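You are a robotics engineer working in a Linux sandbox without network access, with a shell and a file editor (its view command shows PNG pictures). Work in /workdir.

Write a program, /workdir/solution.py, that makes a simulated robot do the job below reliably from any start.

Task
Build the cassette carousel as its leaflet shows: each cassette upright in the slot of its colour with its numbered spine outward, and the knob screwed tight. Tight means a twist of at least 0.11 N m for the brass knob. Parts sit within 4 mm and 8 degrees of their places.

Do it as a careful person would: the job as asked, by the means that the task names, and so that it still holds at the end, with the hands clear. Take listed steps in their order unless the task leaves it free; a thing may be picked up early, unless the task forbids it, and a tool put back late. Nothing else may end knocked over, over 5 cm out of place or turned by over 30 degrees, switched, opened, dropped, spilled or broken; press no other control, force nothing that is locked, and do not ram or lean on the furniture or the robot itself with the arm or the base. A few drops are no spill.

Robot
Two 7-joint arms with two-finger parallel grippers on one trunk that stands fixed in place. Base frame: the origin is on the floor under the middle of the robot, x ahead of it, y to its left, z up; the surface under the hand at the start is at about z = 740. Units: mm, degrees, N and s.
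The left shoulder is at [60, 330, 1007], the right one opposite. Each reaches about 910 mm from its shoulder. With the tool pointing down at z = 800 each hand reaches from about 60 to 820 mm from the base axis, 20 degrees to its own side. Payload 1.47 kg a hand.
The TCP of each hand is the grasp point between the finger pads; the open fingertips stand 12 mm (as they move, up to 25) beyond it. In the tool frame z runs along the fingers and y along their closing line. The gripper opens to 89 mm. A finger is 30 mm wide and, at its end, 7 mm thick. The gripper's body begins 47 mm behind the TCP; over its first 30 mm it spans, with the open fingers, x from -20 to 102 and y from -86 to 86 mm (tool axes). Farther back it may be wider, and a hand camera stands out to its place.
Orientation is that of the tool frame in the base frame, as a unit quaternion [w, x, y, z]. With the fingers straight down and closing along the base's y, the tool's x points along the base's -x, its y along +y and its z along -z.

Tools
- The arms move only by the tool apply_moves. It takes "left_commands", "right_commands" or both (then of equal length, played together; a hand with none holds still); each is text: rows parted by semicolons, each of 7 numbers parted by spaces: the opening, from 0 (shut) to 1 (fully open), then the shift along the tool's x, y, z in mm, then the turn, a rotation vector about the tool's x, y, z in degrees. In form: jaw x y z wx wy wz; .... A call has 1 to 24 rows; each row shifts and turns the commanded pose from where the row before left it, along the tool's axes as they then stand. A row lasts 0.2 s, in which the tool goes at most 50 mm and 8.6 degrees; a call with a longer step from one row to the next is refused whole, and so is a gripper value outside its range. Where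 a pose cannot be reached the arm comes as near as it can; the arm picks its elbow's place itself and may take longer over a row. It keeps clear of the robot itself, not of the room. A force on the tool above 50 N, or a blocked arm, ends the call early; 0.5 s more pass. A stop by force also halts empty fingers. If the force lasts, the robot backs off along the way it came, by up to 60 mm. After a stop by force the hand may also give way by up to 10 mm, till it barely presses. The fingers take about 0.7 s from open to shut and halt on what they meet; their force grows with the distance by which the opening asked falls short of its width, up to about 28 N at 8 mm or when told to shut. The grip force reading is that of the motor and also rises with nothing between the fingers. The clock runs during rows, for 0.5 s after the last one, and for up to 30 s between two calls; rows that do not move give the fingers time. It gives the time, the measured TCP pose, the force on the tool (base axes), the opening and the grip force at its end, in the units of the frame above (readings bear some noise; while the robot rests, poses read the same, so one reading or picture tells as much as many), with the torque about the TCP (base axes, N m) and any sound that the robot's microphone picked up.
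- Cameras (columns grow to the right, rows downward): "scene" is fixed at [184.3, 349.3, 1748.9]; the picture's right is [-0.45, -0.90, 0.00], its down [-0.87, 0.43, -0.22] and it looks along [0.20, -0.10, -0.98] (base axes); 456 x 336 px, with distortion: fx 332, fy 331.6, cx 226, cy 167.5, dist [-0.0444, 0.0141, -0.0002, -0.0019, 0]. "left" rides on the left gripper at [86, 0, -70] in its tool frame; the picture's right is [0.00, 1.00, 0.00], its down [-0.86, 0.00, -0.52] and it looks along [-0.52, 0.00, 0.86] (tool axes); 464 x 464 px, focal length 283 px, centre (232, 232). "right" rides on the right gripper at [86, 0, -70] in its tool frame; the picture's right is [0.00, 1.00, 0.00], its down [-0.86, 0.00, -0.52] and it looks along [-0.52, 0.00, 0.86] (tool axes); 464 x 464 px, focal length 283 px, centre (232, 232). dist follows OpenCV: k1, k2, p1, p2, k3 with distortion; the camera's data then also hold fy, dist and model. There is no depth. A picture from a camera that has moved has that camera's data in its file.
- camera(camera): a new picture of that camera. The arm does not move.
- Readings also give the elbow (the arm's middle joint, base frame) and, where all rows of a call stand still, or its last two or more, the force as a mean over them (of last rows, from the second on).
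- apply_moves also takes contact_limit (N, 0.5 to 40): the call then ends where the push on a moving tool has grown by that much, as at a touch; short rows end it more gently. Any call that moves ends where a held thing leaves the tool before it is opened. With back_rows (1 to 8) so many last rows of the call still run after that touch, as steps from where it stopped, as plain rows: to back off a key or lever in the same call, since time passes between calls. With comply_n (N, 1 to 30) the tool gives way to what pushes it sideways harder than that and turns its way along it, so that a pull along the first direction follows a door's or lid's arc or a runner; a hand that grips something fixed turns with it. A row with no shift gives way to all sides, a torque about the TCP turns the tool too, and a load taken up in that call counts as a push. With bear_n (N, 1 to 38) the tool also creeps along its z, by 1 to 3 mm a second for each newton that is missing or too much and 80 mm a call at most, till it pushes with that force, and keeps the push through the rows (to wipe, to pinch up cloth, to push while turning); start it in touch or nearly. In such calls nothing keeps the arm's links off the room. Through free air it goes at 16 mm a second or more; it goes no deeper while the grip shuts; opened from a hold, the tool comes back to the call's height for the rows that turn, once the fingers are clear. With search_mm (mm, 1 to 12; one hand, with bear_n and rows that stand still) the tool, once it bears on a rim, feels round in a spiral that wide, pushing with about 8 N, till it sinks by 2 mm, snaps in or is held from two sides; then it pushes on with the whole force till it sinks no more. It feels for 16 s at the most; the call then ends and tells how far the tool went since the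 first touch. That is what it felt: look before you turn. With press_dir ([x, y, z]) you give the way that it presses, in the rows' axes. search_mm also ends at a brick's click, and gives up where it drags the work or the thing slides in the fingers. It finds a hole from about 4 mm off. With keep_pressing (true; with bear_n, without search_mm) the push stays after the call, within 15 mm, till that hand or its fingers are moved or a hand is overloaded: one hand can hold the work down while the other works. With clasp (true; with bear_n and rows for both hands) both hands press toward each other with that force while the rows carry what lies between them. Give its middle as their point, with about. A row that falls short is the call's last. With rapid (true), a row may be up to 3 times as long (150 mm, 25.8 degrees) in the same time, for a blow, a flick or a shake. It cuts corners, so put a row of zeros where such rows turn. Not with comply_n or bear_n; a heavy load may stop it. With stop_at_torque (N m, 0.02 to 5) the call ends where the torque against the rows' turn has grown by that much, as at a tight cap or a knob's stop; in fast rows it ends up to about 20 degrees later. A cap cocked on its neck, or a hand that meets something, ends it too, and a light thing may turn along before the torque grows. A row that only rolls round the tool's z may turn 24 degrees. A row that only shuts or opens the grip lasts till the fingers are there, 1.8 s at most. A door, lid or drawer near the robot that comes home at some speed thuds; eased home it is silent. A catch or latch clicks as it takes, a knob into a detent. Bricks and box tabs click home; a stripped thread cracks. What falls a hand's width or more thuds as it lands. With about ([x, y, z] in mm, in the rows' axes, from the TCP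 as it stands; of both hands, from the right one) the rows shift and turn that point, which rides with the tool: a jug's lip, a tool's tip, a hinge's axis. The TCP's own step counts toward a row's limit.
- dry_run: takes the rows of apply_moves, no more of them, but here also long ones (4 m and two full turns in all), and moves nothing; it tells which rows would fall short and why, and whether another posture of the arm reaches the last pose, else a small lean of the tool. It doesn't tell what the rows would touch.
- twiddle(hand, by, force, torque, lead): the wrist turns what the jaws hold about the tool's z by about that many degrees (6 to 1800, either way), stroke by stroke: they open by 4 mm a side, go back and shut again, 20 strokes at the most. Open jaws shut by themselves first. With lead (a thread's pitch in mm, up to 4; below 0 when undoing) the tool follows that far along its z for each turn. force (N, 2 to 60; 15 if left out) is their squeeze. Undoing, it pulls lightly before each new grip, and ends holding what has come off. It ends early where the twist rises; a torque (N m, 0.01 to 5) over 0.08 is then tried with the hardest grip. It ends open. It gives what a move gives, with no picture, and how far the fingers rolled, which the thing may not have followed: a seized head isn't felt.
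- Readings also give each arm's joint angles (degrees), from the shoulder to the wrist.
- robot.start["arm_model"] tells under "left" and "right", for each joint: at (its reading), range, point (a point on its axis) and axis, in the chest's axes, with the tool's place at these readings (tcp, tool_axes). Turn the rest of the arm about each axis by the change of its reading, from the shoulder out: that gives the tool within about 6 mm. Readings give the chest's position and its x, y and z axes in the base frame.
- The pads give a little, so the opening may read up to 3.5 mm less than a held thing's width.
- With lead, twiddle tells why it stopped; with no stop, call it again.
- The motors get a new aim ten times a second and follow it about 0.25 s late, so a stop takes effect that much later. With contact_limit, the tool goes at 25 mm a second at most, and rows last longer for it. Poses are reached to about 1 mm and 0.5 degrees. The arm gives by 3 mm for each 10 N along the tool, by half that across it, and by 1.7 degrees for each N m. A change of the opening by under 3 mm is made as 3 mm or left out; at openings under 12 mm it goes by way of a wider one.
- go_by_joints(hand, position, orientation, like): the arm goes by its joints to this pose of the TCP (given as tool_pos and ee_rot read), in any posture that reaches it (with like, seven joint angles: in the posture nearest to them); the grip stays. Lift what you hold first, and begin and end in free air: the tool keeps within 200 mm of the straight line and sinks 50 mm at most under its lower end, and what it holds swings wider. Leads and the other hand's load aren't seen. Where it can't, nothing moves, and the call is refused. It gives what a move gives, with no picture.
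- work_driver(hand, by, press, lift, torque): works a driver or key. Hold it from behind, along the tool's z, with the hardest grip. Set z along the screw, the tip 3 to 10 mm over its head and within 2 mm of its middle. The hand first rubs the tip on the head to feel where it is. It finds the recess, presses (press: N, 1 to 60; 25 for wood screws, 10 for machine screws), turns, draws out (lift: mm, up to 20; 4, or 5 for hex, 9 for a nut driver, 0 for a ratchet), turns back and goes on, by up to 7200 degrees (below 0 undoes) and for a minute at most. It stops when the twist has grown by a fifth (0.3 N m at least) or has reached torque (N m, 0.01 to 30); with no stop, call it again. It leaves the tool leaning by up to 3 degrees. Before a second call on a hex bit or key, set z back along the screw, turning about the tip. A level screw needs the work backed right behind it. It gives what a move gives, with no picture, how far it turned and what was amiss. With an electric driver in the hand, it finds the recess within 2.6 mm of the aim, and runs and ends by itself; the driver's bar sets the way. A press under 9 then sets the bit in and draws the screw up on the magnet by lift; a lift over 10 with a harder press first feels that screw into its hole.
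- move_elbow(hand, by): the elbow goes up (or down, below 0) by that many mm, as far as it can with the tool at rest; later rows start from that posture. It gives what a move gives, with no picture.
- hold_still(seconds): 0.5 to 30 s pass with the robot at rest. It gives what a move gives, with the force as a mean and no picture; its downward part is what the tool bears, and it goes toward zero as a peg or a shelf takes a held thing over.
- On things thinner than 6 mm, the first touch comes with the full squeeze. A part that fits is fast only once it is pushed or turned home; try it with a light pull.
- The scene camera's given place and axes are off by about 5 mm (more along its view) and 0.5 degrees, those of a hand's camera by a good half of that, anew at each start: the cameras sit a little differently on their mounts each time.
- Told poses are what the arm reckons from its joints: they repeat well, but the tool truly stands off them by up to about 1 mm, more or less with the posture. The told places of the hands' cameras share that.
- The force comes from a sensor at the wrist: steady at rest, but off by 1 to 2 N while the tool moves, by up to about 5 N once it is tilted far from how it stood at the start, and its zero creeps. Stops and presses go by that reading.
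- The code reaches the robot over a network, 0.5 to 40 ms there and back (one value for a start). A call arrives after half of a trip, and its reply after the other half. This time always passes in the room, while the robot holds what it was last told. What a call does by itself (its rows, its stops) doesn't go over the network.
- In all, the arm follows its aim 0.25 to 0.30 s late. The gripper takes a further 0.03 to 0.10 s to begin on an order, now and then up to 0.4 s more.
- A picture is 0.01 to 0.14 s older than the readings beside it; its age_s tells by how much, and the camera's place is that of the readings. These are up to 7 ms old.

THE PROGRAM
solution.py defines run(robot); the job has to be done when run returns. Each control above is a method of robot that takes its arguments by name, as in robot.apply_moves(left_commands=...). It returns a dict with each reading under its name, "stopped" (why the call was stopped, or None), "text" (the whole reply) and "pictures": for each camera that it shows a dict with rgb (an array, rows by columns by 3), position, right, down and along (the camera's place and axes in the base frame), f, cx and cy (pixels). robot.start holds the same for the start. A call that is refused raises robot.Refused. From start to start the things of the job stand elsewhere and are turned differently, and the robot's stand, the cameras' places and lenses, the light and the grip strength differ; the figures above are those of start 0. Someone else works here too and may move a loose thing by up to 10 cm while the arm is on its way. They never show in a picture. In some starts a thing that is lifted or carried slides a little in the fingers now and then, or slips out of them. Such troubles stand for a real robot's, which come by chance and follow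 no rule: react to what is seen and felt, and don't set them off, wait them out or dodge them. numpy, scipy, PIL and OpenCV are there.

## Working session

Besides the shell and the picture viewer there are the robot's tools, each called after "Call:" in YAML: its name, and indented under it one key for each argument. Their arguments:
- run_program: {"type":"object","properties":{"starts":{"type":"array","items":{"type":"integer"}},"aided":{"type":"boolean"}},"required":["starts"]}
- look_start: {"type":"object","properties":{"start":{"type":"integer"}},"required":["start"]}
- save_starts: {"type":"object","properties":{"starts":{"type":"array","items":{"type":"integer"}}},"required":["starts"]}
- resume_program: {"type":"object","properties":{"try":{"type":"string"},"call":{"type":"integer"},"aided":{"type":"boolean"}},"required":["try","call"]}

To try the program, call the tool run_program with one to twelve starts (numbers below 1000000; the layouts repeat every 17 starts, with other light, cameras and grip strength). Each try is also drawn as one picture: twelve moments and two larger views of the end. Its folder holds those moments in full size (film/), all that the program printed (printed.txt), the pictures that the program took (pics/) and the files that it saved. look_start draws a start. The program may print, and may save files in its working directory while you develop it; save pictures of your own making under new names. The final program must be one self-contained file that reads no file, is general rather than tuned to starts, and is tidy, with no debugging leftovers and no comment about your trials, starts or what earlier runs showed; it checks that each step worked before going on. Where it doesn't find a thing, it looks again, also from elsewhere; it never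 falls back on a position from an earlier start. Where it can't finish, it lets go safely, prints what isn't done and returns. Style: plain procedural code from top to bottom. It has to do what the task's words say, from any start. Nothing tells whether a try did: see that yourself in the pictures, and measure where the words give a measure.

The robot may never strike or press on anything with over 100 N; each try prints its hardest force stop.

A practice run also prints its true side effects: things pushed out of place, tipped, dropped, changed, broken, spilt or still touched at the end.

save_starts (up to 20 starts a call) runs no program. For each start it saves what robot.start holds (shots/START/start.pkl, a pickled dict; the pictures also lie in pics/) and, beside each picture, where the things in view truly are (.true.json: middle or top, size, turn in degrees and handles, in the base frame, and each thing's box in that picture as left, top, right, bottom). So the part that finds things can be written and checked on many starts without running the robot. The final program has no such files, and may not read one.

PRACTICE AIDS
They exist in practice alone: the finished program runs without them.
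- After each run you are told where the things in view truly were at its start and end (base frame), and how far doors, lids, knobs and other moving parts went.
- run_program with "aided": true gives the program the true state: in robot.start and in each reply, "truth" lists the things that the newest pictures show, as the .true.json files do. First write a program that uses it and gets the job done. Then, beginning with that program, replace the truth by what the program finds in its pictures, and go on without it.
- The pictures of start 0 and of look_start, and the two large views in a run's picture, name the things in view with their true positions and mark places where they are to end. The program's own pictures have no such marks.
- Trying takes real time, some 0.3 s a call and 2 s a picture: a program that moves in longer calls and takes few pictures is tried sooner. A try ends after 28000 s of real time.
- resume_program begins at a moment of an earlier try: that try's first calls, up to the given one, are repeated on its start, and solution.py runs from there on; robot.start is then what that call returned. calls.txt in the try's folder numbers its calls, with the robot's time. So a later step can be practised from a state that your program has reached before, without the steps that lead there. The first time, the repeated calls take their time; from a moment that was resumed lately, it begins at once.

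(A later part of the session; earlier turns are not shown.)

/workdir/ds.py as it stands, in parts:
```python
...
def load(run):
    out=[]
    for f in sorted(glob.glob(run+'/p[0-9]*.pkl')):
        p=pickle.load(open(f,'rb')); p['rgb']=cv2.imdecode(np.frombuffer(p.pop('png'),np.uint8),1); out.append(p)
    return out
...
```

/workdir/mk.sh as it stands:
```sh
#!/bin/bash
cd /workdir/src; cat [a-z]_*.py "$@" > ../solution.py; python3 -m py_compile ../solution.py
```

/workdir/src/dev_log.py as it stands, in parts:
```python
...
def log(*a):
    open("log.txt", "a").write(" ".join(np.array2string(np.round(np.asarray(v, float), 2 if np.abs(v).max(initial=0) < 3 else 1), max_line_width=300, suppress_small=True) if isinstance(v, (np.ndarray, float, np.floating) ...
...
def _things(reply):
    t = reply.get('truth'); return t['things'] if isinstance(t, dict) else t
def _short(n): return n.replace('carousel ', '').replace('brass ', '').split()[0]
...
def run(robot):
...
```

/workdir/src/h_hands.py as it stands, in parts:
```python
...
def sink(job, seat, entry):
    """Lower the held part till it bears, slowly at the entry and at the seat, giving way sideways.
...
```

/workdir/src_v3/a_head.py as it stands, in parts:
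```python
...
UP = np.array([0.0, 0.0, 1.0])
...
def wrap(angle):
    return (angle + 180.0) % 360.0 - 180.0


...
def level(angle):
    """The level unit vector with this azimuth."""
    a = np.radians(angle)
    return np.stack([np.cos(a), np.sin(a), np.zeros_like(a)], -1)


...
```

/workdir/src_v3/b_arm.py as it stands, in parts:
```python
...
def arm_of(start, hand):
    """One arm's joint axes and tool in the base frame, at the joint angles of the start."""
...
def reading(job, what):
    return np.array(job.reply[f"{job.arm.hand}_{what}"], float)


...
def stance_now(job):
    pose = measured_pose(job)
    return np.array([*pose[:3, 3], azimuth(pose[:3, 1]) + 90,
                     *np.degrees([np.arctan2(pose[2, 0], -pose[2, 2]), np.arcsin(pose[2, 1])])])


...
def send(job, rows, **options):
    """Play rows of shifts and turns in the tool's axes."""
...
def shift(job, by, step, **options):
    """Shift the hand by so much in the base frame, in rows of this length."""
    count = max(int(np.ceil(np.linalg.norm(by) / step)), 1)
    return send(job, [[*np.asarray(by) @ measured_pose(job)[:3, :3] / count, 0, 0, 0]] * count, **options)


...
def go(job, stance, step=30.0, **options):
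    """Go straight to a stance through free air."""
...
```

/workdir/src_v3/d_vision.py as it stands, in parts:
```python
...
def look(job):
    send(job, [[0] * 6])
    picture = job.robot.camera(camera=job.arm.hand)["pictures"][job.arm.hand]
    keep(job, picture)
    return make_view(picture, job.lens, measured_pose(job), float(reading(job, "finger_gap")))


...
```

```bash
cd /workdir/runs && awk '/== knob/{f=1} f' 031_start19/log.txt | grep -v -E "skin|stock" | cut -c1-170 | head -130
```

```text
== knob 1650.3
foot [586.4 103.3 740. ] spare 94.8 reach 573.2
  regrasp knob 36.9 [798.4 412.8 774.1 160.  -20.    0. ] 31.6 lean 0 tilt -20. tried 0
  travel [586.9 103.8 953.5 100.   -0.1   0.1] to [798.4 412.8 847.9 160.  -20.    0. ] up 967.9 via 0 cost 47.4 least 22.3
  pic 163 call 1206
  relocate knob 0.84 [802.1 411.8 740. ] 0. moved [0.15 0.24]
  picked knob [798.5 413.1 774.1 160.  -20.    0. ] gap 31.7
  travel [798.6 412.5 786.5 160.2 -19.9   0.3] to [478.3 372.9 799.5 120.  -19.9  -0. ] up 946.5 via 2 cost 74.1 least 29.5
  pic 164 call 1220 knob [480.0, 369.0, 781.0] y-150.0 t0 z[765.0, 796.0]
  grip knob 0.34 0.34 [0. 0. 0.] 0.37
  rest knob 0 [478.3 372.9 774.5 120.  -19.9  -0. ]
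    ! apply_moves call 1223  the force on the tool changed by as much as  [ 0.4  0.1 -0.8]
    ! apply_moves call 1224  the force on the tool changed by as much as  [ 0.1  0.1 -0.6]
  travel [477.8 373.9 817.6 119.9 -19.9  -0.2] to [461.7 320.  916.9 250.    0.    0. ] up 817.6 via 0 cost 68.7 least 31.8
  pic 165 call 1232
  travel [461.9 319.8 916.2 250.    0.1   0.1] to [532.4 379.3 916.9  10.    0.    0. ] up 916.2 via 0 cost 0. least 55.5
  pic 166 call 1237
  travel [532.4 379.5 917.   10.   -0.1   0.1] to [453.3 416.2 916.9 120.    0.    0. ] up 917. via 2 cost 349.2 least 16.
  pic 167 call 1245
    round [(0.9, 0), (0.9, 0), (0.81, 12), (0.72, 41), (0.58, 80), (0.59, 87), (0.64, 127), (0.49, 177)]
  examined knob 0.9 [479.7 370.2 755.5] lean 0. x [1. 0. 0.]
  travel [452.8 416.7 917.  119.7   0.3  -0.2] to [479.7 370.2 845.2 120.    0.    0. ] up 917. via 0 cost 344.3 least 16.1
  pic 168 call 1250
  relocate knob 1. [479.9 369.9 740. ] 0. moved [ 0.24 -0.3 ]
  picked knob [479.9 369.9 775.1 120.    0.    0. ] gap 31.7
  travel [479.8 370.8 787.1 120.4   0.1  -0.3] to [586.1 103.9 979.1 120.    0.1   0. ] up 947.1 via 0 cost 8. least 20.5
  pic 169 call 1261 knob [586.0, 103.0, 960.0] y-150.0 t0 z[944.0, 976.0]
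  relocate foot 0.82 [586.5 103.4 740. ] 73.5 moved [0.05 0.12]
  grip knob 0.54 0.54 [0. 0. 0.] 0.2
  aim knob [ 0.58 -0.06] (0, 0)
    sink 921.5 [-0.1  0.1  0. ]
    ! apply_moves call 1266  the force on the tool changed by as much as  [ 1.6 -2.1 -4. ]
    sink 917.6 [ 1.4 -2.4 -2.2]
    ! twiddle call 1267 the grip shut on nothing [ 0.2  0.2 -0.8]
  twiddle 918.6 the grip shut on nothing 310. [-0.02  0.02  0.01]
== tightening the knob 1764.3
  travel [589.7 106.7 994.3 -10.3  -0.2  -0.1] to [ 566.1   79.1 1056.9  230.    10.     0. ] up 994.3 via 0 cost 0. least 49.2
  pic 170 call 1274
  travel [ 565.9   78.4 1057.   230.     9.8   -0.2] to [ 616.2   92.6 1056.9  340.    10.     0. ] up 1057. via 0 cost 0. least 103.6
  pic 171 call 1279
  travel [ 616.9   92.8 1057.   -20.     9.7    0.2] to [ 586.5  135.1 1056.9   90.    10.     0. ] up 1057. via 0 cost 0. least 103.8
  pic 172 call 1284
  inspect foot 0.75 0.56
  inspect green 0.92 [-0.24  1.01 -0.72]
  inspect yellow 0.98 [-0.37  0.2  -0.82]
  inspect red 0.86 [ 0.4  -0.29 -1.01]
  inspect pink 1.03 [ 0.53 -0.19 -0.09]
  inspect purple 1.04 [ 0.91  0.21 -0.51]
  inspect blue 0.99 [-0.33 -0.58 -0.74]
  inspect teal 1.01 [-0.16 -0.33 -1.38]
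  inspect crown 0.92 [-0.46 -0.1  -1.08]
  inspect knob 0.22 [-0.02 -0.78  2.42]
TROUBLE not in its place: knob
  travel [ 586.9  135.  1056.5   89.9   10.3   -0.1] to [ 449.7  148.3 1080.   -25.     0.     0. ] up 1056.5 via 0 cost 0. least 128.7
  pic 173 call 1291 knob [712.0, 109.0, 755.0] y-29.0 t74 z[730.0, 780.0]
  pic 174 call 1294 knob [712.0, 109.0, 755.0] y-29.0 t74 z[730.0, 780.0]
  pic 175 call 1297 knob [712.0, 109.0, 755.0] y-29.0 t74 z[730.0, 780.0]
  pic 176 call 1300 knob [712.0, 109.0, 755.0] y-29.0 t74 z[730.0, 780.0]
  pic 177 call 1303 knob [712.0, 109.0, 755.0] y-29.0 t74 z[730.0, 780.0]
  pic 178 call 1306 knob [712.0, 109.0, 755.0] y-29.0 t74 z[730.0, 780.0]
  rough knob 0.51 [595.9 104.5 925.5] 0.
  travel [ 390.4  121.8 1037.4  -60.7   20.1    0.1] to [ 555.1   70.3 1086.9  220.     0.     0. ] up 1037.4 via 0 cost 0. least 150.
  pic 179 call 1311 knob [712.0, 109.0, 755.0] y-29.0 t74 z[730.0, 780.0]
  travel [ 554.8   70.5 1086.6  220.1   -0.3    0. ] to [ 618.9   96.2 1093.7  340.    10.     0. ] up 1086.6 via 0 cost 0. least 157.8
  pic 180 call 1316 knob [712.0, 109.0, 755.0] y-29.0 t74 z[730.0, 780.0]
  travel [ 618.7   96.4 1093.7  -20.5    9.7    0.1] to [ 586.6  157.  1086.9  100.     0.     0. ] up 1093.7 via 0 cost 0. least 160.7
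  pic 181 call 1321 knob [712.0, 109.0, 755.0] y-29.0 t74 z[730.0, 780.0]
    round [(0, 0), (0.37, 2), (0.38, 22), (0.49, 52), (0.51, 78), (0.33, 94), (0.44, 132), (0.42, 168)]
  examined knob 0.51 [586.  101.6 903.7] lean 77.8 x [ 0.07 -0.2  -0.98]
  rough knob 0.43 [710.6 106.8 755.5] 0.
  travel [ 586.6  156.8 1087.2   99.7   -0.     0.3] to [669.8  72.5 916.9 220.    0.    0. ] up 1087.2 via 0 cost 2. least 42.5
  pic 182 call 1328 knob [712.0, 109.0, 755.0] y-29.0 t74 z[730.0, 780.0]
  travel [669.2  72.6 917.  220.    0.1  -0.3] to [733.6  98.4 923.7 340.   10.    0. ] up 957. via 0 cost 2. least 42.
  pic 183 call 1334 knob [712.0, 109.0, 755.0] y-29.0 t74 z[730.0, 780.0]
  travel [733.9  98.7 924.2 -19.8  10.2   0.3] to [701.4 159.3 916.9 100.    0.    0. ] up 936.9 via 0 cost 1. least 34.
  pic 184 call 1340 knob [712.0, 109.0, 755.0] y-29.0 t74 z[730.0, 780.0]
    round [(0.4, 0), (0.41, 4), (0.5, 22), (0.35, 50), (0.67, 76), (0.32, 93), (0.39, 135), (0.47, 168)]
  examined knob 0.67 [712.7 109.3 753.8] lean 75.5 x [ 0.03  0.25 -0.97]
  rough knob 0.43 [712.4 109.2 755.8] 90.
  travel [702.6 159.2 917.4 100.1   0.1   0.2] to [671.5  74.9 917.2 220.    0.    0. ] up 957.2 via 0 cost 2. least 41.6
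  pic 185 call 1348 knob [712.0, 109.0, 755.0] y-29.0 t74 z[730.0, 780.0]
  travel [671.3  74.7 916.8 220.2   0.1   0. ] to [735.4 100.8 924.  340.   10.    0. ] up 956.8 via 0 cost 2. least 43.
  pic 186 call 1354 knob [712.0, 109.0, 755.0] y-29.0 t74 z[730.0, 780.0]
  travel [735.7 100.8 924.1 -20.1  10.3  -0.3] to [703.1 161.7 917.2 100.    0.    0. ] up 937.2 via 0 cost 1. least 34.5
  pic 187 call 1360 knob [712.0, 109.0, 755.0] y-29.0 t74 z[730.0, 780.0]
    round [(0.4, 0), (0.41, 2), (0.44, 20), (0.34, 45), (0.64, 76), (0.45, 100), (0.41, 137), (0.47, 166)]
  examined knob 0.64 [712.7 109.2 753.9] lean 75.7 x [ 0.03  0.25 -0.97]
  rough knob 0.4 [ 332.1 -266.2  755.8] 90.
  travel [702.5 162.3 917.6  99.7   0.3   0. ] to [ 270.4 -214.4  905.5  140.   -10.    -0. ] up 965.5 via 0 cost 3. least 38.8
  pic 188 call 1368 knob [712.0, 109.0, 755.0] y-29.0 t74 z[730.0, 780.0]
  travel [ 270.3 -213.8  905.4  140.   -10.     0.1] to [ 332.1 -261.1  925.7  270.    20.     0. ] up 965.4 via 0 cost 3. least 33.9
  pic 189 call 1374 knob [712.0, 109.0, 755.0] y-29.0 t74 z[730.0, 780.0]
  travel [ 332.3 -261.7  925.5  269.7   20.2   -0.1] to [ 358.8 -220.   917.2   60.     0.     0. ] up 977.2 via 0 cost 3. least 41.9
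  pic 190 call 1381 knob [712.0, 109.0, 755.0] y-29.0 t74 z[730.0, 780.0]
    round [(0, 0), (0.11, 1), (0.15, 22), (0.11, 50), (0.22, 83), (0.26, 90), (0.13, 136), (0.1, 180)]
  examined knob 0.26 [ 331.5 -264.2  767.9] lean 89.9 x [ 0.  0. -1.]
  rough knob 0.75 [596.2 102.6 928.8] 25.
  travel [ 358.9 -220.5  917.4   59.8    0.1   -0.1] to [ 555.4   68.3 1090.2  220.     0.     0. ] up 957.4 via 0 cost 2. least 34.8
  pic 191 call 1389 knob [712.0, 109.0, 755.0] y-29.0 t74 z[730.0, 780.0]
  travel [ 556.1   68.3 1089.9  219.6   -0.2    0.3] to [ 619.2   94.2 1097.   340.    10.     0. ] up 1089.9 via 0 cost 0. least 161.1
  pic 192 call 1394 knob [712.0, 109.0, 755.0] y-29.0 t74 z[730.0, 780.0]
  travel [ 619.    94.8 1097.9  -20.3   10.2   -0.2] to [ 587.   155.1 1090.2  100.     0.     0. ] up 1097.9 via 0 cost 0. least 163.5
  pic 193 call 1399 knob [712.0, 109.0, 755.0] y-29.0 t74 z[730.0, 780.0]
    round [(0, 0), (0.44, 7), (0.35, 29), (0.45, 46), (0.33, 69), (0.34, 90), (0.53, 141), (0.41, 168)]
  examined knob 0.53 [587.8 101.5 908.8] lean 140.7 x [ 0.39  0.67 -0.63]
  rough knob 0.6 [513.6 223.4 928.6] 50.
  travel [ 587.2  155.3 1090.6  100.    -0.2   -0. ] to [ 479.3  182.5 1089.9  230.     0.     0. ] up 1090.6 via 0 cost 0. least 72.5
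  pic 194 call 1406 knob [712.0, 109.0, 755.0] y-29.0 t74 z[730.0, 780.0]
  travel [ 479.2  182.7 1090.3  230.     0.    -0.1] to [ 566.1  214.1 1089.9  350.     0.     0. ] up 1090.3 via 0 cost 0. least 72.4
  pic 195 call 1411 knob [712.0, 109.0, 755.0] y-29.0 t74 z[730.0, 780.0]
  travel [ 566.   213.7 1090.2  -10.1    0.1    0.1] to [ 495.3  273.5 1089.9  110.     0.     0. ] up 1090.2 via 0 cost 0. least 66.9
  pic 196 call 1416 knob [712.0, 109.0, 755.0] y-29.0 t74 z[730.0, 780.0]
    round [(0, 0), (0.31, 10), (0.33, 33), (0.37, 48), (0.22, 79), (0.27, 81), (0.31, 137), (0.18, 175)]
  examined knob 0.37 [509.8 235.5 936.2] lean 48.2 x [ 0.07  0.66 -0.75]
== knob 2013.3
foot [586.4 102.7 740. ] spare 94.6 reach 573.4
  regrasp knob 9.3 [743.4 185.8 774.7  61.5 -30.   19.3] 31.6 lean 0 tilt 44.6 tried 0
  drag knob [710.7 108.  796.7 260.    0.    0. ] [35.  60.6  0.   0.   0.   0. ]
  travel [ 495.3  273.5 1090.4  110.    -0.     0.2] to [710.7 108.  866.7 260.    0.    0. ] up 1090.4 via 0 cost 4. least 43.3
    ! apply_moves call 1423  the force on the tool changed by as much as  [-0.3  0.2  0.8]
TROUBLE the hand met something on its way
  travel [709.3 107.  957.7 260.    0.1   0.2] to [ 449.7  148.3 1080.   -25.     0.     0. ] up 957.7 via 0 cost 0. least 52.1
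  pic 197 call 1430
  pic 198 call 1433
  pic 199 call 1436
  pic 200 call 1439
  pic 201 call 1442
  pic 202 call 1445
  rough knob 0.46 [710.8 106.4 755.5] 0.
  travel [ 389.8  122.7 1037.3  -60.5   20.     0.1] to [670.   72.1 916.9 220.    0.    0. ] up 1037.3 via 0 cost 2. least 42.7
```

```bash
cd /workdir/runs && for d in 02[2-9]_start* 03*_start*; do if grep -q "aim knob" $d/log.txt; then echo "-- $d"; grep -B3 -A9 "aim knob" $d/log.txt | grep -E "grip knob|aim knob|sink|  twiddle|pic" | sed -e 's/it stopped where the twist //; s/  pic.*call [0-9]*//' | cut -c1-90 | tr -s ' ' | tr '\n' '|'; echo; fi; done; sed -n '/^1262 /,/^1270 /p' 031_start19/trace.txt | cut -c1-160
```

```text
-- 026_start1
 foot [682.0, 126.0, 831.0] y112.0 t0 z[740.0, 922.0] knob [682.0, 125.0, 959.0] y32.0 t0 | grip knob 1.19 1.26 [-0.43 -0.02 -0.86] 0.78| aim knob [ 0.42 -0.28] (0, 0)| sink 920.4 [-0.9 0.4 1.1]| foot [682.0, 126.0, 831.0] y112.0 t0 z[740.0, 922.0] knob [683.0, 126.0, 958.0] y32.0 t0 | grip knob 1.25 1.35 [-0.78 0.02 -1.26] 0.21| aim knob [1.7 0.07] (0, 2)| sink 921.8 [0.2 0.1 1.6]| foot [682.0, 126.0, 831.0] y112.0 t0 z[740.0, 922.0] knob [685.0, 126.0, 957.0] y32.0 t0 | grip knob 1.13 1.19 [-1. 0.01 -0.98] 0.22| aim knob [-1.54 0.34] (0, -2)| sink 919. [ 0. -0.1 0.1]| sink 917.3 [ 0.4 -0.6 0.9]| twiddle 915.5 None 24, 0.001]|
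-- 026_start2
 foot [586.0, 102.0, 831.0] y-112.0 t0 z[740.0, 922.0] knob [584.0, 101.0, 960.0] y141.0 t| grip knob 0.61 0.71 [-0.67 -0.19 -1.31] 0.42| aim knob [-0.38 -0.05] (0, 0)| sink 920.6 [ 0.7 -0.3 1.6]| sink 917.1 [ 3.8 -1.4 -0.3]| twiddle 915.4 None .9, -0.002]|
-- 026_start3
 foot [637.0, 81.0, 831.0] y-89.0 t0 z[740.0, 922.0] knob [637.0, 80.0, 959.0] y171.0 t0 z| grip knob 0.94 1.03 [-0.68 -0.07 -0.96] 0.01| aim knob [-0.2 -0.04] (0, 0)| sink 918.1 [ 1. 1.8 -1. ]| twiddle 917.2 None 6, 0.001]|
-- 027_start12
 foot [708.0, 197.0, 831.0] y147.0 t0 z[740.0, 922.0] knob [709.0, 197.0, 956.0] y12.0 t6 | grip knob 0.45 0.77 [ 0.6 -0. -3.7] 3.7| aim knob [-0.29 -0.18] (0, 0)| sink 919.8 [-0.6 0.4 -0.3]| foot [708.0, 197.0, 831.0] y147.0 t0 z[740.0, 922.0] knob [708.0, 197.0, 959.0] y11.0 t7 | grip knob 0.8 0.82 [ 0. -0.28 0.07] 1.15| aim knob [ 1.67 -0.2 ] (0, 2)| sink 922.7 [0. 0. 1.7]| foot [708.0, 197.0, 831.0] y147.0 t0 z[740.0, 922.0] knob [710.0, 198.0, 957.0] y12.0 t6 | grip knob 0.76 0.82 [ 1.08 -0. 0.19] 3.7| aim knob [-2.28 -0.75] (0, -2)| sink 920.6 [0.6 0.8 2. ]| foot [708.0, 197.0, 831.0] y147.0 t0 z[740.0, 922.0] knob [705.0, 197.0, 957.0] y12.0 t6 | grip knob 0.71 0.81 [ 1.08 -0.02 0.18] 3.3| aim knob [ 1.31 -1.57] (2, 1)| sink 922.8 [-0.1 0.2 1.2]| foot [708.0, 197.0, 831.0] y147.0 t0 z[740.0, 922.0] knob [709.0, 196.0, 957.0] y12.0 t6 | grip knob 0.75 0.81 [ 0.6 -0.31 0.02] 2.23| aim knob [-2.57 0.88] (-2, -1)| sink 920. [ 0.5 -0.4 0.8]| sink 919.9 [ 0.7 -0.2 1.5]| foot [708.0, 197.0, 831.0] y147.0 t0 z[740.0, 922.0] knob [706.0, 199.0, 957.0] y11.0 t6 | grip knob 0.74 0.84 [1.02 0.09 0.09] 3.4| aim knob [-0.66 -2.46] (2, -1)| sink 922.9 [-0.2 0.5 1.4]| foot [708.0, 197.0, 831.0] y147.0 t0 z[740.0, 922.0] knob [708.0, 195.0, 957.0] y12.0 t7 | grip knob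 0.8 0.87 [ 0.5 -0.26 -0.35] 1.61| aim knob [0.49 2.26] (-2, 1)| sink 920.6 [-0.6 0.1 1.2]| foot [708.0, 197.0, 831.0] y147.0 t0 z[740.0, 922.0] knob [708.0, 199.0, 958.0] y11.0 t7 | grip knob 0.8 0.84 [-0.06 -0.28 -0.07] 1.13| aim knob [3.8 2. ] (0, 4)| sink 922.9 [-0.7 0.3 3.7]| sink 922.8 [0.1 0.2 1.3]| foot [708.0, 197.0, 831.0] y147.0 t0 z[740.0, 922.0] knob [712.0, 199.0, 957.0] y12.0 t7 | grip knob 0.83 0.88 [-0.46 -0.16 -0.46] 0.39| aim knob [-3.5 -0.7] (0, -4)| sink 921.6 [1.3 0.6 1.6]| foot [708.0, 197.0, 831.0] y147.0 t0 z[740.0, 922.0] knob [704.0, 196.0, 957.0] y12.0 t7 | grip knob 0.66 0.71 [ 0.7 -0.19 0.28] 2.64| aim knob [ 0.79 -2.97] (4, 0)| sink 922.7 [0.4 0. 1.6]| foot [708.0, 197.0, 831.0] y147.0 t0 z[740.0, 922.0] knob [709.0, 195.0, 957.0] y11.0 t6 | grip knob 0.75 0.87 [ 1.42 -0.14 0.37] 4.2| aim knob [-1.1 3.9] (-4, 0)| sink 920.5 [-0.6 -2. 1.8]|
-- 027_start5
 foot [610.0, 86.0, 831.0] y-171.0 t0 z[740.0, 922.0] knob [610.0, 86.0, 959.0] y79.0 t0 z| grip knob 0.55 0.74 [ 1.32 -0. -0.6 ] 4.6| aim knob [0.27 0.21] (0, 0)| sink 918.8 [-0.1 0. 0.3]| sink 917.8 [-0.1 0. 1.7]| twiddle 914. None 720. [-0.04 0.01 0. ] -119.7| twiddle 911.2 None 720. [-0.02 0. 0. ] -121.| twiddle 907.7 the twist at the wrist rose to the torque asked for 675. [-0.03 0. 0. |
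-- 027_start6
 foot [702.0, 216.0, 831.0] y3.0 t0 z[740.0, 922.0] knob [703.0, 218.0, 960.0] y62.0 t0 z[| grip knob 0.96 1.01 [-0.34 0.09 -0.9 ] 0.49| aim knob [0.6 0.39] (0, 0)| sink 920.2 [ 0.1 -1.3 1.9]| sink 917.5 [-0.2 -2.9 0.8]| twiddle 915.3 None 720. [0. 0.01 0.01] -65.2| twiddle 912.9 None 720. [ 0. -0.01 0.02] -66.5| twiddle 911.2 the twist at the wrist rose to the torque asked for 680. [0.04 0.02 0.02] |
-- 027_start8
 foot [684.0, 113.0, 831.0] y165.0 t0 z[740.0, 922.0] knob [684.0, 113.0, 959.0] y71.0 t0 | grip knob 0.83 0.95 [-0.79 0.13 -1.15] 0.24| aim knob [-0.36 0.61] (0, 0)| sink 918.5 [ 0.3 0.2 -0.7]| sink 917.5 [-0.4 0.3 0.3]| twiddle 915. None 720. [ 0. 0.05 -0.01] -39.7| twiddle 912.2 None 720. [ 0.02 0. -0.02] -39.6| twiddle 910.1 the twist at the wrist rose to the torque asked for 673. [ 0. -0.01 -0.0|
-- 027_start9
 foot [645.0, 75.0, 831.0] y-86.0 t0 z[740.0, 922.0] knob [645.0, 73.0, 960.0] y-143.0 t0 | grip knob 0.78 0.94 [-0.58 -0.2 -1.32] 0.85| aim knob [ 0.21 -0.21] (0, 0)| sink 918.6 [-0.4 0.4 -0.4]| sink 917.3 [0.2 1.8 0.7]| twiddle 914.4 None 720. [ 0.05 -0.12 -0.02] -91.| twiddle 913.5 None 720. [ 0.01 -0.09 -0.03] -90.3| twiddle 911.9 the twist at the wrist rose to the torque asked for 677. [ 0.1 -0.14 -0.0|
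-- 029_start16
 knob [684.0, 120.0, 960.0] y-134.0 t0 z[944.0, 975.0]| grip knob 1.01 1.09 [-0.64 -0.2 -1.15] 0.34| aim knob [0.17 0.28] (0, 0)| sink 921.4 [-0.4 0.5 1.3]| sink 920.9 [-0.6 0.5 1.4]| knob [684.0, 121.0, 957.0] y-134.0 t0 z[942.0, 973.0]| grip knob 0.93 0.99 [-0.66 -0.36 -0.7 ] 0.25| aim knob [1.57 0.11] (0, 1.5)| sink 922.2 [-0.3 0. 0. ]| sink 922. [0.1 0.1 1.3]| knob [684.0, 121.0, 957.0] y-134.0 t0 z[942.0, 973.0]| grip knob 0.95 1.01 [-0.85 0.03 -0.85] 0.27| aim knob [-1.41 -0.33] (0, -1.5)| sink 921. [0.1 0. 0.3]| sink 919.9 [0.4 0.9 1.8]| twiddle 919.5 None 720. [0.07 0.08 0.02]| twiddle 915.9 None 1440. [0.02 0.05 0.02]| twiddle 913.8 None 2160. [0.04 0.07 0.01]| twiddle 912.7 the twist at the wrist rose to the torque asked for 2286. [-0.01 0.08 0.|
-- 029_start17
 knob [453.0, 192.0, 959.0] y117.0 t0 z[944.0, 975.0]| grip knob 0.94 0.93 [-0.42 -0.33 0.71] 0.69| aim knob [-0.36 -0.03] (0, 0)| sink 921.3 [-0.4 -0.4 -0.3]| sink 917.5 [2.1 0.8 0.3]| twiddle 916.1 None 720. [-0.01 -0.06 -0.01]| twiddle 914.1 None 1440. [-0.04 -0.05 0. ]| twiddle 911.1 None 2160. [0.03 0.06 0. ]| twiddle 911.3 the twist at the wrist rose to the torque asked for 2161. [0.04 0.04 0. ]|
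-- 029_start18
 knob [681.0, 127.0, 960.0] y62.0 t0 z[944.0, 976.0]| grip knob 0.73 0.81 [-0.94 0.07 -0.96] 0.36| aim knob [-0.79 -0.69] (0, 0)| sink 921. [-0.2 -0.1 -0.3]| sink 917.6 [ 3.1 -1.6 -2.4]| twiddle 914. None 720. [0. 0.06 0. ]| twiddle 912.1 None 1440. [0.01 0.07 0. ]| twiddle 909. None 2160. [-0.05 0.05 0. ]| twiddle 908.8 the twist at the wrist rose to the torque asked for 2161. [-0.02 0.05 0.|
-- 030_start1
 knob [683.0, 126.0, 960.0] y-78.0 t0 z[944.0, 975.0]| grip knob 1.11 1.19 [-0.72 -0.04 -0.95] 0.11| aim knob [ 0.47 -0.74] (0, 0)| sink 921.3 [ 0.2 -0.1 0.1]| sink 920.5 [-0.9 0.2 0.8]| knob [684.0, 126.0, 958.0] y-79.0 t0 z[942.0, 974.0]| grip knob 1.01 1.15 [-0.46 -0.08 -0.79] 1.27| aim knob [-0.04 1.98] [-1.42 -0.79]| sink 921.5 [0.2 0.1 0.1]| sink 917.5 [ 1. -2.5 1. ]| twiddle 915.6 None 720. [ 0.06 -0.02 -0.04]| twiddle 914.8 None 1440. [ 0.06 -0.01 -0.04]| twiddle 913.2 the twist at the wrist rose to the torque asked for 2112. [ 0.04 0.04 -0.|
-- 030_start10
 knob [498.0, 184.0, 960.0] y161.0 t0 z[945.0, 976.0]| grip knob 0.68 0.75 [-0.72 -0.08 -0.98] 0.08| aim knob [0.31 0.21] (0, 0)| sink 921. [ 0.4 -0.7 0.7]| sink 920.1 [ 0.2 -0.7 1.4]| knob [498.0, 183.0, 957.0] y161.0 t0 z[942.0, 973.0]| grip knob 0.62 0.66 [-0.48 -0.23 -0.77] 0.07| aim knob [ 0.32 -1.67] [-1.22 -0.72]| sink 920.6 [-0.1 -0.4 0.3]| sink 917.5 [-0.8 -0.8 -0.1]| twiddle 914.7 None 720. [-0.01 0.03 0.02]| twiddle 912. None 1440. [-0.04 0.01 0.02]| twiddle 909.3 the twist at the wrist rose to the torque asked for 2117. [-0.04 0.09 0.|
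-- 030_start12
 knob [702.0, 193.0, 959.0] y36.0 t2 z[943.0, 975.0]| grip knob 0.81 0.94 [-0.26 0.29 -1.22] 0.98| aim knob [0.22 0.16] (0, 0)| sink 921.4 [ 0. -0.2 0.1]| sink 918.3 [ 0.9 -0.3 0.6]| twiddle 916.1 None 720. [0.05 0. 0.01]| twiddle 912.5 None 1440. [ 0.03 -0.02 0.01]| twiddle 909.5 the twist at the wrist rose to the torque asked for 2122. [ 0.06 -0.02 0.|
-- 030_start13
 knob [651.0, 72.0, 960.0] y64.0 t0 z[944.0, 975.0]| grip knob 0.81 0.94 [-0.43 0.03 -0.88] 1.09| aim knob [0.58 0.99] (0, 0)| sink 920.9 [ 0.4 -0.5 0.5]| sink 917.6 [ 0.6 -2.7 -0.6]| twiddle 916.3 None 720. [ 0.02 0.13 -0.01]| twiddle 914.5 None 1440. [ 0.04 0.1 -0.02]| twiddle 911.1 the twist at the wrist rose to the torque asked for 2113. [ 0.05 0.1 -0.|
-- 030_start14
 knob [569.0, 86.0, 959.0] y99.0 t1 z[943.0, 975.0]| grip knob 1.12 1.1 [-0.13 0.08 0.47] 1.95| aim knob [-0.36 -0.79] (0, 0)| sink 920.6 [-0.3 0.1 0.6]| sink 920.1 [-0.7 0.6 1.6]| knob [568.0, 87.0, 957.0] y99.0 t0 z[942.0, 973.0]| grip knob 1.09 1.09 [-0.22 -0. 0.42] 2.08| aim knob [-1.77 1.28] (0, 1.5)| sink 921.3 [-0.3 0. 0. ]| sink 917.5 [ 1.7 -1.6 0.1]| twiddle 915.7 None 720. [ 0.05 0. -0.02]| twiddle 913.5 None 1440. [ 0.02 -0.01 -0.01]| twiddle 912. None 2160. [0.04 0.04 0. ]| twiddle 912.5 the twist at the wrist rose to the torque asked for 2161. [0.05 0.03 0. ]|
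-- 030_start2
 knob [586.0, 102.0, 960.0] y-150.0 t0 z[944.0, 975.0]| grip knob 0.96 1.01 [-0.88 0.09 -0.63] 0.22| aim knob [-0.22 -0.52] (0, 0)| sink 921.7 [ 0.3 -0.2 0.1]| sink 917.1 [ 1.9 -1.5 0.1]| twiddle 914.8 None 720. [ 0.04 -0.08 0. ]| twiddle 911.8 None 1440. [ 0.06 -0.13 0.01]| twiddle 908.8 the twist at the wrist rose to the torque asked for 2132. [ 0.02 -0.11 0.|
-- 030_start4
 knob [586.0, 115.0, 959.0] y32.0 t0 z[943.0, 975.0]| grip knob 0.56 0.56 [-0.17 -0.24 -0.06] 0.04| aim knob [-0.13 -0.12] (0, 0)| sink 921.9 [-0.5 0.2 0.4]| sink 917.4 [ 2.7 -2.2 -1. ]| twiddle 915. None 720. [-0.01 -0.01 0.01]| twiddle 912.6 None 1440. [-0.04 -0.06 0.01]| twiddle 910.2 the twist at the wrist rose to the torque asked for 2123. [0.02 0. 0.01]|
-- 030_start5
 knob [610.0, 87.0, 959.0] y79.0 t1 z[944.0, 975.0]| grip knob 0.77 0.81 [-1.14 -0.15 -0.51] 0.85| aim knob [ 0.27 -0.37] (0, 0)| sink 921.6 [ 0. -0.2 0. ]| sink 917.3 [-1.3 0.8 0.4]| twiddle 914.8 None 720. [-0.03 0.02 0. ]| twiddle 912.1 None 1440. [-0.03 -0.01 0. ]| twiddle 909.8 the twist at the wrist rose to the torque asked for 2111. [-0.04 0. 0.|
-- 031_start19
 knob [586.0, 103.0, 960.0] y-150.0 t0 z[944.0, 976.0]| grip knob 0.54 0.54 [0. 0. 0.] 0.2| aim knob [ 0.58 -0.06] (0, 0)| sink 921.5 [-0.1 0.1 0. ]| sink 917.6 [ 1.4 -2.4 -2.2]| twiddle 918.6 the grip shut on nothing 310. [-0.02 0.02 0.01]|| knob [587.0, 103.0, 959.0] y-77.0 t0 z[944.0, 975.0]| grip knob 0.49 0.49 [0. 0. 0.] 0.3| aim knob [-0. 0.12] (0, 0)| sink 920.6 [ 0.3 -0.2 0.1]| sink 917.3 [ 1. -0.4 0.6]| twiddle 915.2 None 720. [ 0.02 -0.04 0.02]| twiddle 913.2 None 1440. [ 0.02 -0.03 0.02]| twiddle 909.5 the twist at the wrist rose to the torque asked for 2112. [ 0.01 -0.02 0.|
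-- 031_start21
 knob [530.0, 82.0, 959.0] y12.0 t0 z[943.0, 975.0]| grip knob 0.56 0.56 [0. 0. 0.] 0.28| aim knob [-0.1 -0.72] (0, 0)| sink 920.7 [0. 0. 0.1]| sink 917.3 [-0.4 0.2 1.1]| twiddle 914.6 None 720. [-0.03 0.1 -0.01]| twiddle 912.7 None 1440. [-0.06 0.12 0. ]| twiddle 910.7 the twist at the wrist rose to the torque asked for 2121. [-0.08 0.09 -0.|
```

```bash
cd /workdir && sed -n 1260,1268p runs/031_start19/calls.txt; grep -A1 -E "^126[0-9] " runs/031_start19/trace.txt | cut -c1-170; cat > mkres.py <<'EOF'
import sys,pickle,base64,subprocess,zlib
p=pickle.load(open(f'runs/{sys.argv[1]}.pkl','rb')); s=pickle.load(open('shots/0/start.pkl','rb'))
blob=base64.b64encode(zlib.compress(pickle.dumps((p['job'],{k:v for k,v in s.items() if k not in('pictures','truth')})))).decode()
open('src/dev_res.py','w').write(f'''
import base64, zlib
def _run(robot):
    state, start = pickle.loads(zlib.decompress(base64.b64decode("{blob}")))
    job = SimpleNamespace(robot=robot, reply=robot.start, arm=arm_of(start, "left"), pressed=True, tight=False, **state)
    job.arm.gap = 0 if job.held else float(reading(job, "finger_gap"))
    experiment(job)
def truth(job, name):
    r = job.robot.camera(camera="left")
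    return [f"{{a['centre']}} y{{a['yaw']}} t{{a['tilt']}} z{{a['foot_top_z']}}" for a in _things(r) or [] if _short(a['name']) == name]
'''+open(sys.argv[2]).read())
subprocess.run(['./mk.sh','dev_log.py','dev_res.py'])
EOF
cat > x1.py <<'EOF'
def experiment(job):
    def show(tag): log(tag, reading(job,'tool_pos'), stance_now(job)[3:], reading(job,'wrist_force'), reading(job,'torque'), 'gap', reading(job,'finger_gap'), truth(job,'knob'), truth(job,'foot'))
    show('start'); look(job)
    for k in range(6):
        send(job, [[0,0,24*1.25/360,0,0,24]]*2); show(f'turn{k}')
    look(job)
    for k in range(5):
        shift(job, UP*1, 1); show('pull')
EOF
python3 mkres.py 031_start19/p169 x1.py
```

```text
1260 1733.5 s apply_moves
1261 1734.2 s apply_moves
1262 1734.2 s camera
1263 1735.6 s apply_moves
1264 1736.5 s apply_moves
1265 1738.3 s apply_moves
1266 1739.9 s apply_moves
1267 1762.0 s twiddle
1268 1763.1 s apply_moves
1260 1733.5 1604 apply_moves [585.9 103.9 979.8] [ 0.2  0.5 -1.8] gap 31.7 J [ 2.320e+01  1.940e+01  1.000e-01  8.990e+01 -1.000e-01  7.060e+01
  1.435e+02]
1261 1734.2 1605 apply_moves [585.9 104.  979.6] [ 0.   0.4 -1.9] gap 31.7 J [ 2.320e+01  1.940e+01  1.000e-01  8.990e+01 -1.000e-01  7.060e+01
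  1.435e+02]
1263 1735.6 1607 apply_moves [585.9 104.1 968.6] [ 0.2  0.4 -1.8] gap 31.7 J [ 2.32e+01  1.97e+01  1.00e-01  9.12e+01 -1.00e-01  6.90e+01  1.43e+02]
1264 1736.5 1608 apply_moves [586.9 103.7 962.6] [ 0.2  0.3 -1.8] gap 31.7 J [ 23.4  20.6   0.   90.8  -0.3  69.1 143.6]
1265 1738.3 1610 apply_moves [586.6 104.6 956.6] [ 0.1  0.4 -1.8] gap 31.7 J [ 23.3  20.7   0.   91.6  -0.3  68.2 143.5]
1266 1739.9 1615 apply_moves [586.5 102.9 952.7] [ 1.6 -2.1 -4. ] gap 31.7 J [ 23.3  20.9   0.   92.1  -0.2  67.5 143.5]
1267 1762.0 1650 twiddle [590.  106.7 953.7] [ 0.2  0.2 -0.8] gap 0.0 J [11.1 21.6 14.2 91.6 -5.6 67.8 16.3]
1268 1763.1 1651 apply_moves [590.  106.7 953.7] [ 0.2  0.2 -0.7] gap 46.0 J [11.1 21.6 14.2 91.6 -5.6 67.8 16.3]
1269 1764.3 1652 apply_moves [589.6 106.7 994. ] [ 0.2  0.5 -1. ] gap 46.0 J [11.3 20.5 14.3 86.5 -5.2 73.9 15.9]
1270 1765.5 1653 apply_moves [589.7 106.7 994.3] [ 0.2  0.4 -0.8] gap 88.9 J [11.3 20.5 14.3 86.4 -5.2 74.  15.9]
```

Call:
resume_program:
  try: "031_start19"
  call: 1266
  aided: true

```text
start 19: the program ran to its end; ended at 1760 s after 39 calls; force stops 0; side effects: carousel tape orange on the floor; carousel knob is still touched; carousel tape green was dropped, not set down; carousel tape orange was dropped, not set down; carousel tape blue was dropped, not set down; picture: runs/032_start19/film.png
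truly, at the start (base frame, mm): carousel foot middle [586.0, 102.0, 831.0], turned -112.0 degrees; brass bearing middle [431.0, 84.0, 745.0], turned -126.0 degrees; carousel platter middle [703.0, -145.0, 763.0], turned -86.0 degrees; red cassette case middle [702.0, 348.0, 798.0], turned -90.0 degrees; orange cassette case middle [598.0, 302.0, 798.0], turned -90.0 degrees; yellow cassette case middle [702.0, 256.0, 798.0], turned -90.0 degrees; green cassette case middle [598.0, 394.0, 798.0], turned -90.0 degrees; teal cassette case middle [598.0, 256.0, 798.0], turned -90.0 degrees; blue cassette case middle [702.0, 302.0, 798.0], turned -90.0 degrees; purple cassette case middle [598.0, 348.0, 798.0], turned -90.0 degrees; pink cassette case middle [702.0, 394.0, 798.0], turned -90.0 degrees; carousel column middle [493.0, 384.0, 776.0], turned -35.0 degrees; carousel crown middle [479.0, -74.0, 750.0], turned 22.0 degrees; brass knob middle [802.0, 411.0, 755.0], turned -110.0 degrees; lantern post middle [505.0, -317.0, 828.0], turned -90.0 degrees
truly, at the end (base frame, mm): carousel foot middle [586.0, 102.0, 831.0], turned -112.0 degrees; carousel platter middle [586.0, 102.0, 794.0], turned 163.0 degrees; red cassette case middle [828.0, 338.0, 748.0], turned -95.0 degrees; orange cassette case middle [181.0, 244.0, 8.0], turned 18.0 degrees; yellow cassette case middle [523.0, 121.0, 832.0], turned -106.0 degrees; green cassette case middle [528.0, 72.0, 831.0], turned -62.0 degrees; teal cassette case middle [567.0, 38.0, 831.0], turned -17.0 degrees; blue cassette case middle [618.0, 43.0, 839.0], turned 28.0 degrees; purple cassette case middle [650.0, 83.0, 831.0], turned 74.0 degrees; pink cassette case middle [644.0, 134.0, 831.0], turned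 118.0 degrees; carousel crown middle [587.0, 102.0, 899.0], turned 22.0 degrees; brass knob middle [586.0, 104.0, 940.0], turned -78.0 degrees; lantern post middle [505.0, -421.0, 828.0], turned 0.0 degrees; lantern post middle [505.0, -369.0, 828.0], turned 90.0 degrees; lantern post middle [505.0, -473.0, 828.0], turned -90.0 degrees; lantern post middle [505.0, -317.0, 828.0], turned -90.0 degrees
```

```bash
cd /workdir && cat runs/032_start19/log.txt | cut -c1-230
```

```text
start [586.8 103.2 955. ] [119.9   0.1  -0.2] [ 0.5 -2.3 -0.7] [-0.12 -0.01  0.  ] gap 31.7 ['[586.0, 103.0, 936.0] y-150.0 t0 z[920.0, 951.0]'] ['[586.0, 102.0, 831.0] y-112.0 t0 z[740.0, 922.0]']
  pic 0 call 1 knob [586.0, 103.0, 936.0] y-150.0 t0 z[920.0, 951.0]
turn0 [586.8 104.4 955.6] [71.9  0.1  0.1] [ 0.6 -0.7 -0.4] [-0.08 -0.02  0.01] gap 31.7 ['[587.0, 104.0, 936.0] y162.0 t2 z[920.0, 952.0]'] ['[586.0, 102.0, 831.0] y-112.0 t0 z[740.0, 922.0]']
turn1 [586.7 103.7 955.7] [23.9 -0.1 -0.1] [ 1.5 -1.7 -0.7] [-0.1  -0.02  0.01] gap 31.7 ['[586.0, 103.0, 936.0] y114.0 t2 z[920.0, 953.0]'] ['[586.0, 102.0, 831.0] y-112.0 t0 z[740.0, 922.0]']
turn2 [586.9 103.5 955.9] [-24.1  -0.4  -0.2] [ 1.7 -2.1  0.5] [-0.13 -0.06  0.  ] gap 31.7 ['[587.0, 103.0, 937.0] y65.0 t1 z[921.0, 953.0]'] ['[586.0, 102.0, 831.0] y-112.0 t0 z[740.0, 922.0]']
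turn3 [586.8 104.  955.2] [-71.9  -0.    0.2] [-0.5 -0.7  1.3] [-0.09  0.02 -0.01] gap 31.7 ['[586.0, 104.0, 936.0] y18.0 t3 z[920.0, 952.0]'] ['[586.0, 102.0, 831.0] y-112.0 t0 z[740.0, 922.0]']
turn4 [587.2 104.  955.3] [239.9  -0.1   0.1] [ 0.5 -1.7  0.2] [-0.11  0.    0.  ] gap 31.7 ['[587.0, 104.0, 936.0] y-30.0 t3 z[920.0, 952.0]'] ['[586.0, 102.0, 831.0] y-112.0 t0 z[740.0, 922.0]']
turn5 [587.6 103.8 955.6] [191.5  -0.    0.2] [ 2.5 -2.5  1.4] [-0.16 -0.08  0.01] gap 31.7 ['[587.0, 104.0, 936.0] y-79.0 t3 z[920.0, 953.0]'] ['[586.0, 102.0, 831.0] y-112.0 t0 z[740.0, 922.0]']
  pic 1 call 9 knob [587.0, 104.0, 936.0] y-79.0 t3 z[920.0, 953.0]
pull [587.2 103.9 955.9] [191.6  -0.    0.2] [ 2.9 -2.7 -0.1] [-0.11 -0.1   0.01] gap 31.7 ['[587.0, 104.0, 937.0] y-79.0 t3 z[920.0, 953.0]'] ['[586.0, 102.0, 831.0] y-112.0 t0 z[740.0, 922.0]']
pull [587.2 103.9 956. ] [191.5   0.1   0.1] [ 1.9 -2.7 -0.1] [-0.12 -0.08  0.  ] gap 31.7 ['[587.0, 104.0, 937.0] y-79.0 t3 z[920.0, 953.0]'] ['[586.0, 102.0, 831.0] y-112.0 t0 z[740.0, 922.0]']
pull [586.8 104.3 956.7] [191.8   0.2   0.4] [ 0.8 -1.  -1.2] [-0.07  0.01  0.  ] gap 31.7 ['[586.0, 104.0, 937.0] y-79.0 t3 z[921.0, 954.0]'] ['[586.0, 102.0, 831.0] y-112.0 t0 z[740.0, 922.0]']
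pull [587.  104.9 958.2] [192.    0.2   0.4] [ 0.1  0.3 -2. ] [-0.03 -0.01  0.01] gap 31.7 ['[586.0, 105.0, 939.0] y-78.0 t3 z[922.0, 955.0]'] ['[586.0, 102.0, 831.0] y-112.0 t0 z[740.0, 922.0]']
pull [587.  104.4 958.9] [192.    0.2   0.4] [ 0.2  0.3 -2. ] [-0.03  0.    0.01] gap 31.7 ['[586.0, 104.0, 940.0] y-78.0 t3 z[923.0, 956.0]'] ['[586.0, 102.0, 831.0] y-112.0 t0 z[740.0, 922.0]']
```

```bash
cd /workdir && cat > x2.py <<'EOF'
def experiment(job):
    def show(tag): log(' ', tag, reading(job,'tool_pos'), round(stance_now(job)[3]), reading(job,'wrist_force')-[0.2,0.3,-1.9], *truth(job,'knob'))
    base=np.array([586.3,102.4,965,120,0,0.])
    g=np.random.default_rng(1)
    for trial in range(14):
        if trial:
            off=level(g.uniform(0,360))*g.uniform(0.8,2.8)
            go(job, base+[*off,0,0,0],4); go(job, base+[*off,0,0,0]-[0,0,3,0,0,0],4)
            log('TRIAL',trial,off, np.linalg.norm(off))
            _l=globals()['log']; globals()['log']=lambda *a:None
            sink(job,918,922); globals()['log']=_l
        show('sunk')
        opts=[dict(bear_n=4,comply_n=1),dict(bear_n=4,comply_n=2)][trial%2]
        try:
            s=send(job, [[0,0,0,0,0,24]]*12, **opts)
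        except Trouble as t:
            log(t); s=send(job, [[0,0,0,0,0,8]]*36, **opts)
        show(f'turned {opts} {s}')
        s=shift(job,UP*6,0.5,contact_limit=7); show(f'pull {bool(s)}')
        if s:
            shift(job,-UP*1.0,0.5)
            back=wrap(145-stance_now(job)[3])%360
            send(job,[[0,0,-0.12,0,0,-back/14]]*14); show('back')
            s=shift(job,UP*8,0.5,contact_limit=5); show(f'off {bool(s)}')
            if s: return
            go(job,base+[0,0,3,0,0,0],4)
        else:
            shift(job,UP*6,2)
            back=wrap(120-stance_now(job)[3])%360
            send(job,[[0,0,0,0,0,-back/14]]*14)
EOF
python3 mkres.py 031_start19/p169 x2.py
```

```text
(no output)
```

Call:
resume_program:
  try: "031_start19"
  call: 1266
  aided: true

```text
start 19: the program ran to its end; ended at 1991 s after 170 calls; force stops 0; side effects: carousel tape orange on the floor; carousel knob is still touched; carousel tape green was dropped, not set down; carousel tape orange was dropped, not set down; carousel tape blue was dropped, not set down; picture: runs/033_start19/film.png
truly, at the start (base frame, mm): carousel foot middle [586.0, 102.0, 831.0], turned -112.0 degrees; brass bearing middle [431.0, 84.0, 745.0], turned -126.0 degrees; carousel platter middle [703.0, -145.0, 763.0], turned -86.0 degrees; red cassette case middle [702.0, 348.0, 798.0], turned -90.0 degrees; orange cassette case middle [598.0, 302.0, 798.0], turned -90.0 degrees; yellow cassette case middle [702.0, 256.0, 798.0], turned -90.0 degrees; green cassette case middle [598.0, 394.0, 798.0], turned -90.0 degrees; teal cassette case middle [598.0, 256.0, 798.0], turned -90.0 degrees; blue cassette case middle [702.0, 302.0, 798.0], turned -90.0 degrees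; purple cassette case middle [598.0, 348.0, 798.0], turned -90.0 degrees; pink cassette case middle [702.0, 394.0, 798.0], turned -90.0 degrees; carousel column middle [493.0, 384.0, 776.0], turned -35.0 degrees; carousel crown middle [479.0, -74.0, 750.0], turned 22.0 degrees; brass knob middle [802.0, 411.0, 755.0], turned -110.0 degrees; lantern post middle [505.0, -317.0, 828.0], turned -90.0 degrees
truly, at the end (base frame, mm): carousel foot middle [584.0, 106.0, 831.0], turned -106.0 degrees; carousel platter middle [584.0, 106.0, 794.0], turned 169.0 degrees; red cassette case middle [828.0, 338.0, 748.0], turned -95.0 degrees; orange cassette case middle [181.0, 244.0, 8.0], turned 18.0 degrees; yellow cassette case middle [520.0, 119.0, 832.0], turned -100.0 degrees; green cassette case middle [529.0, 70.0, 831.0], turned -56.0 degrees; teal cassette case middle [571.0, 41.0, 831.0], turned -11.0 degrees; blue cassette case middle [621.0, 50.0, 839.0], turned 34.0 degrees; carousel crown middle [584.0, 106.0, 899.0], turned 28.0 degrees; brass knob middle [588.0, 102.0, 947.0], turned -147.0 degrees; lantern post middle [505.0, -421.0, 828.0], turned 0.0 degrees; lantern post middle [505.0, -369.0, 828.0], turned 90.0 degrees; lantern post middle [505.0, -473.0, 828.0], turned -90.0 degrees; lantern post middle [505.0, -317.0, 828.0], turned -90.0 degrees; paper panel middle [623.0, -350.0, 811.0], turned -90.0 degrees; paper panel middle [667.0, -350.0, 811.0], turned -90.0 degrees
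```

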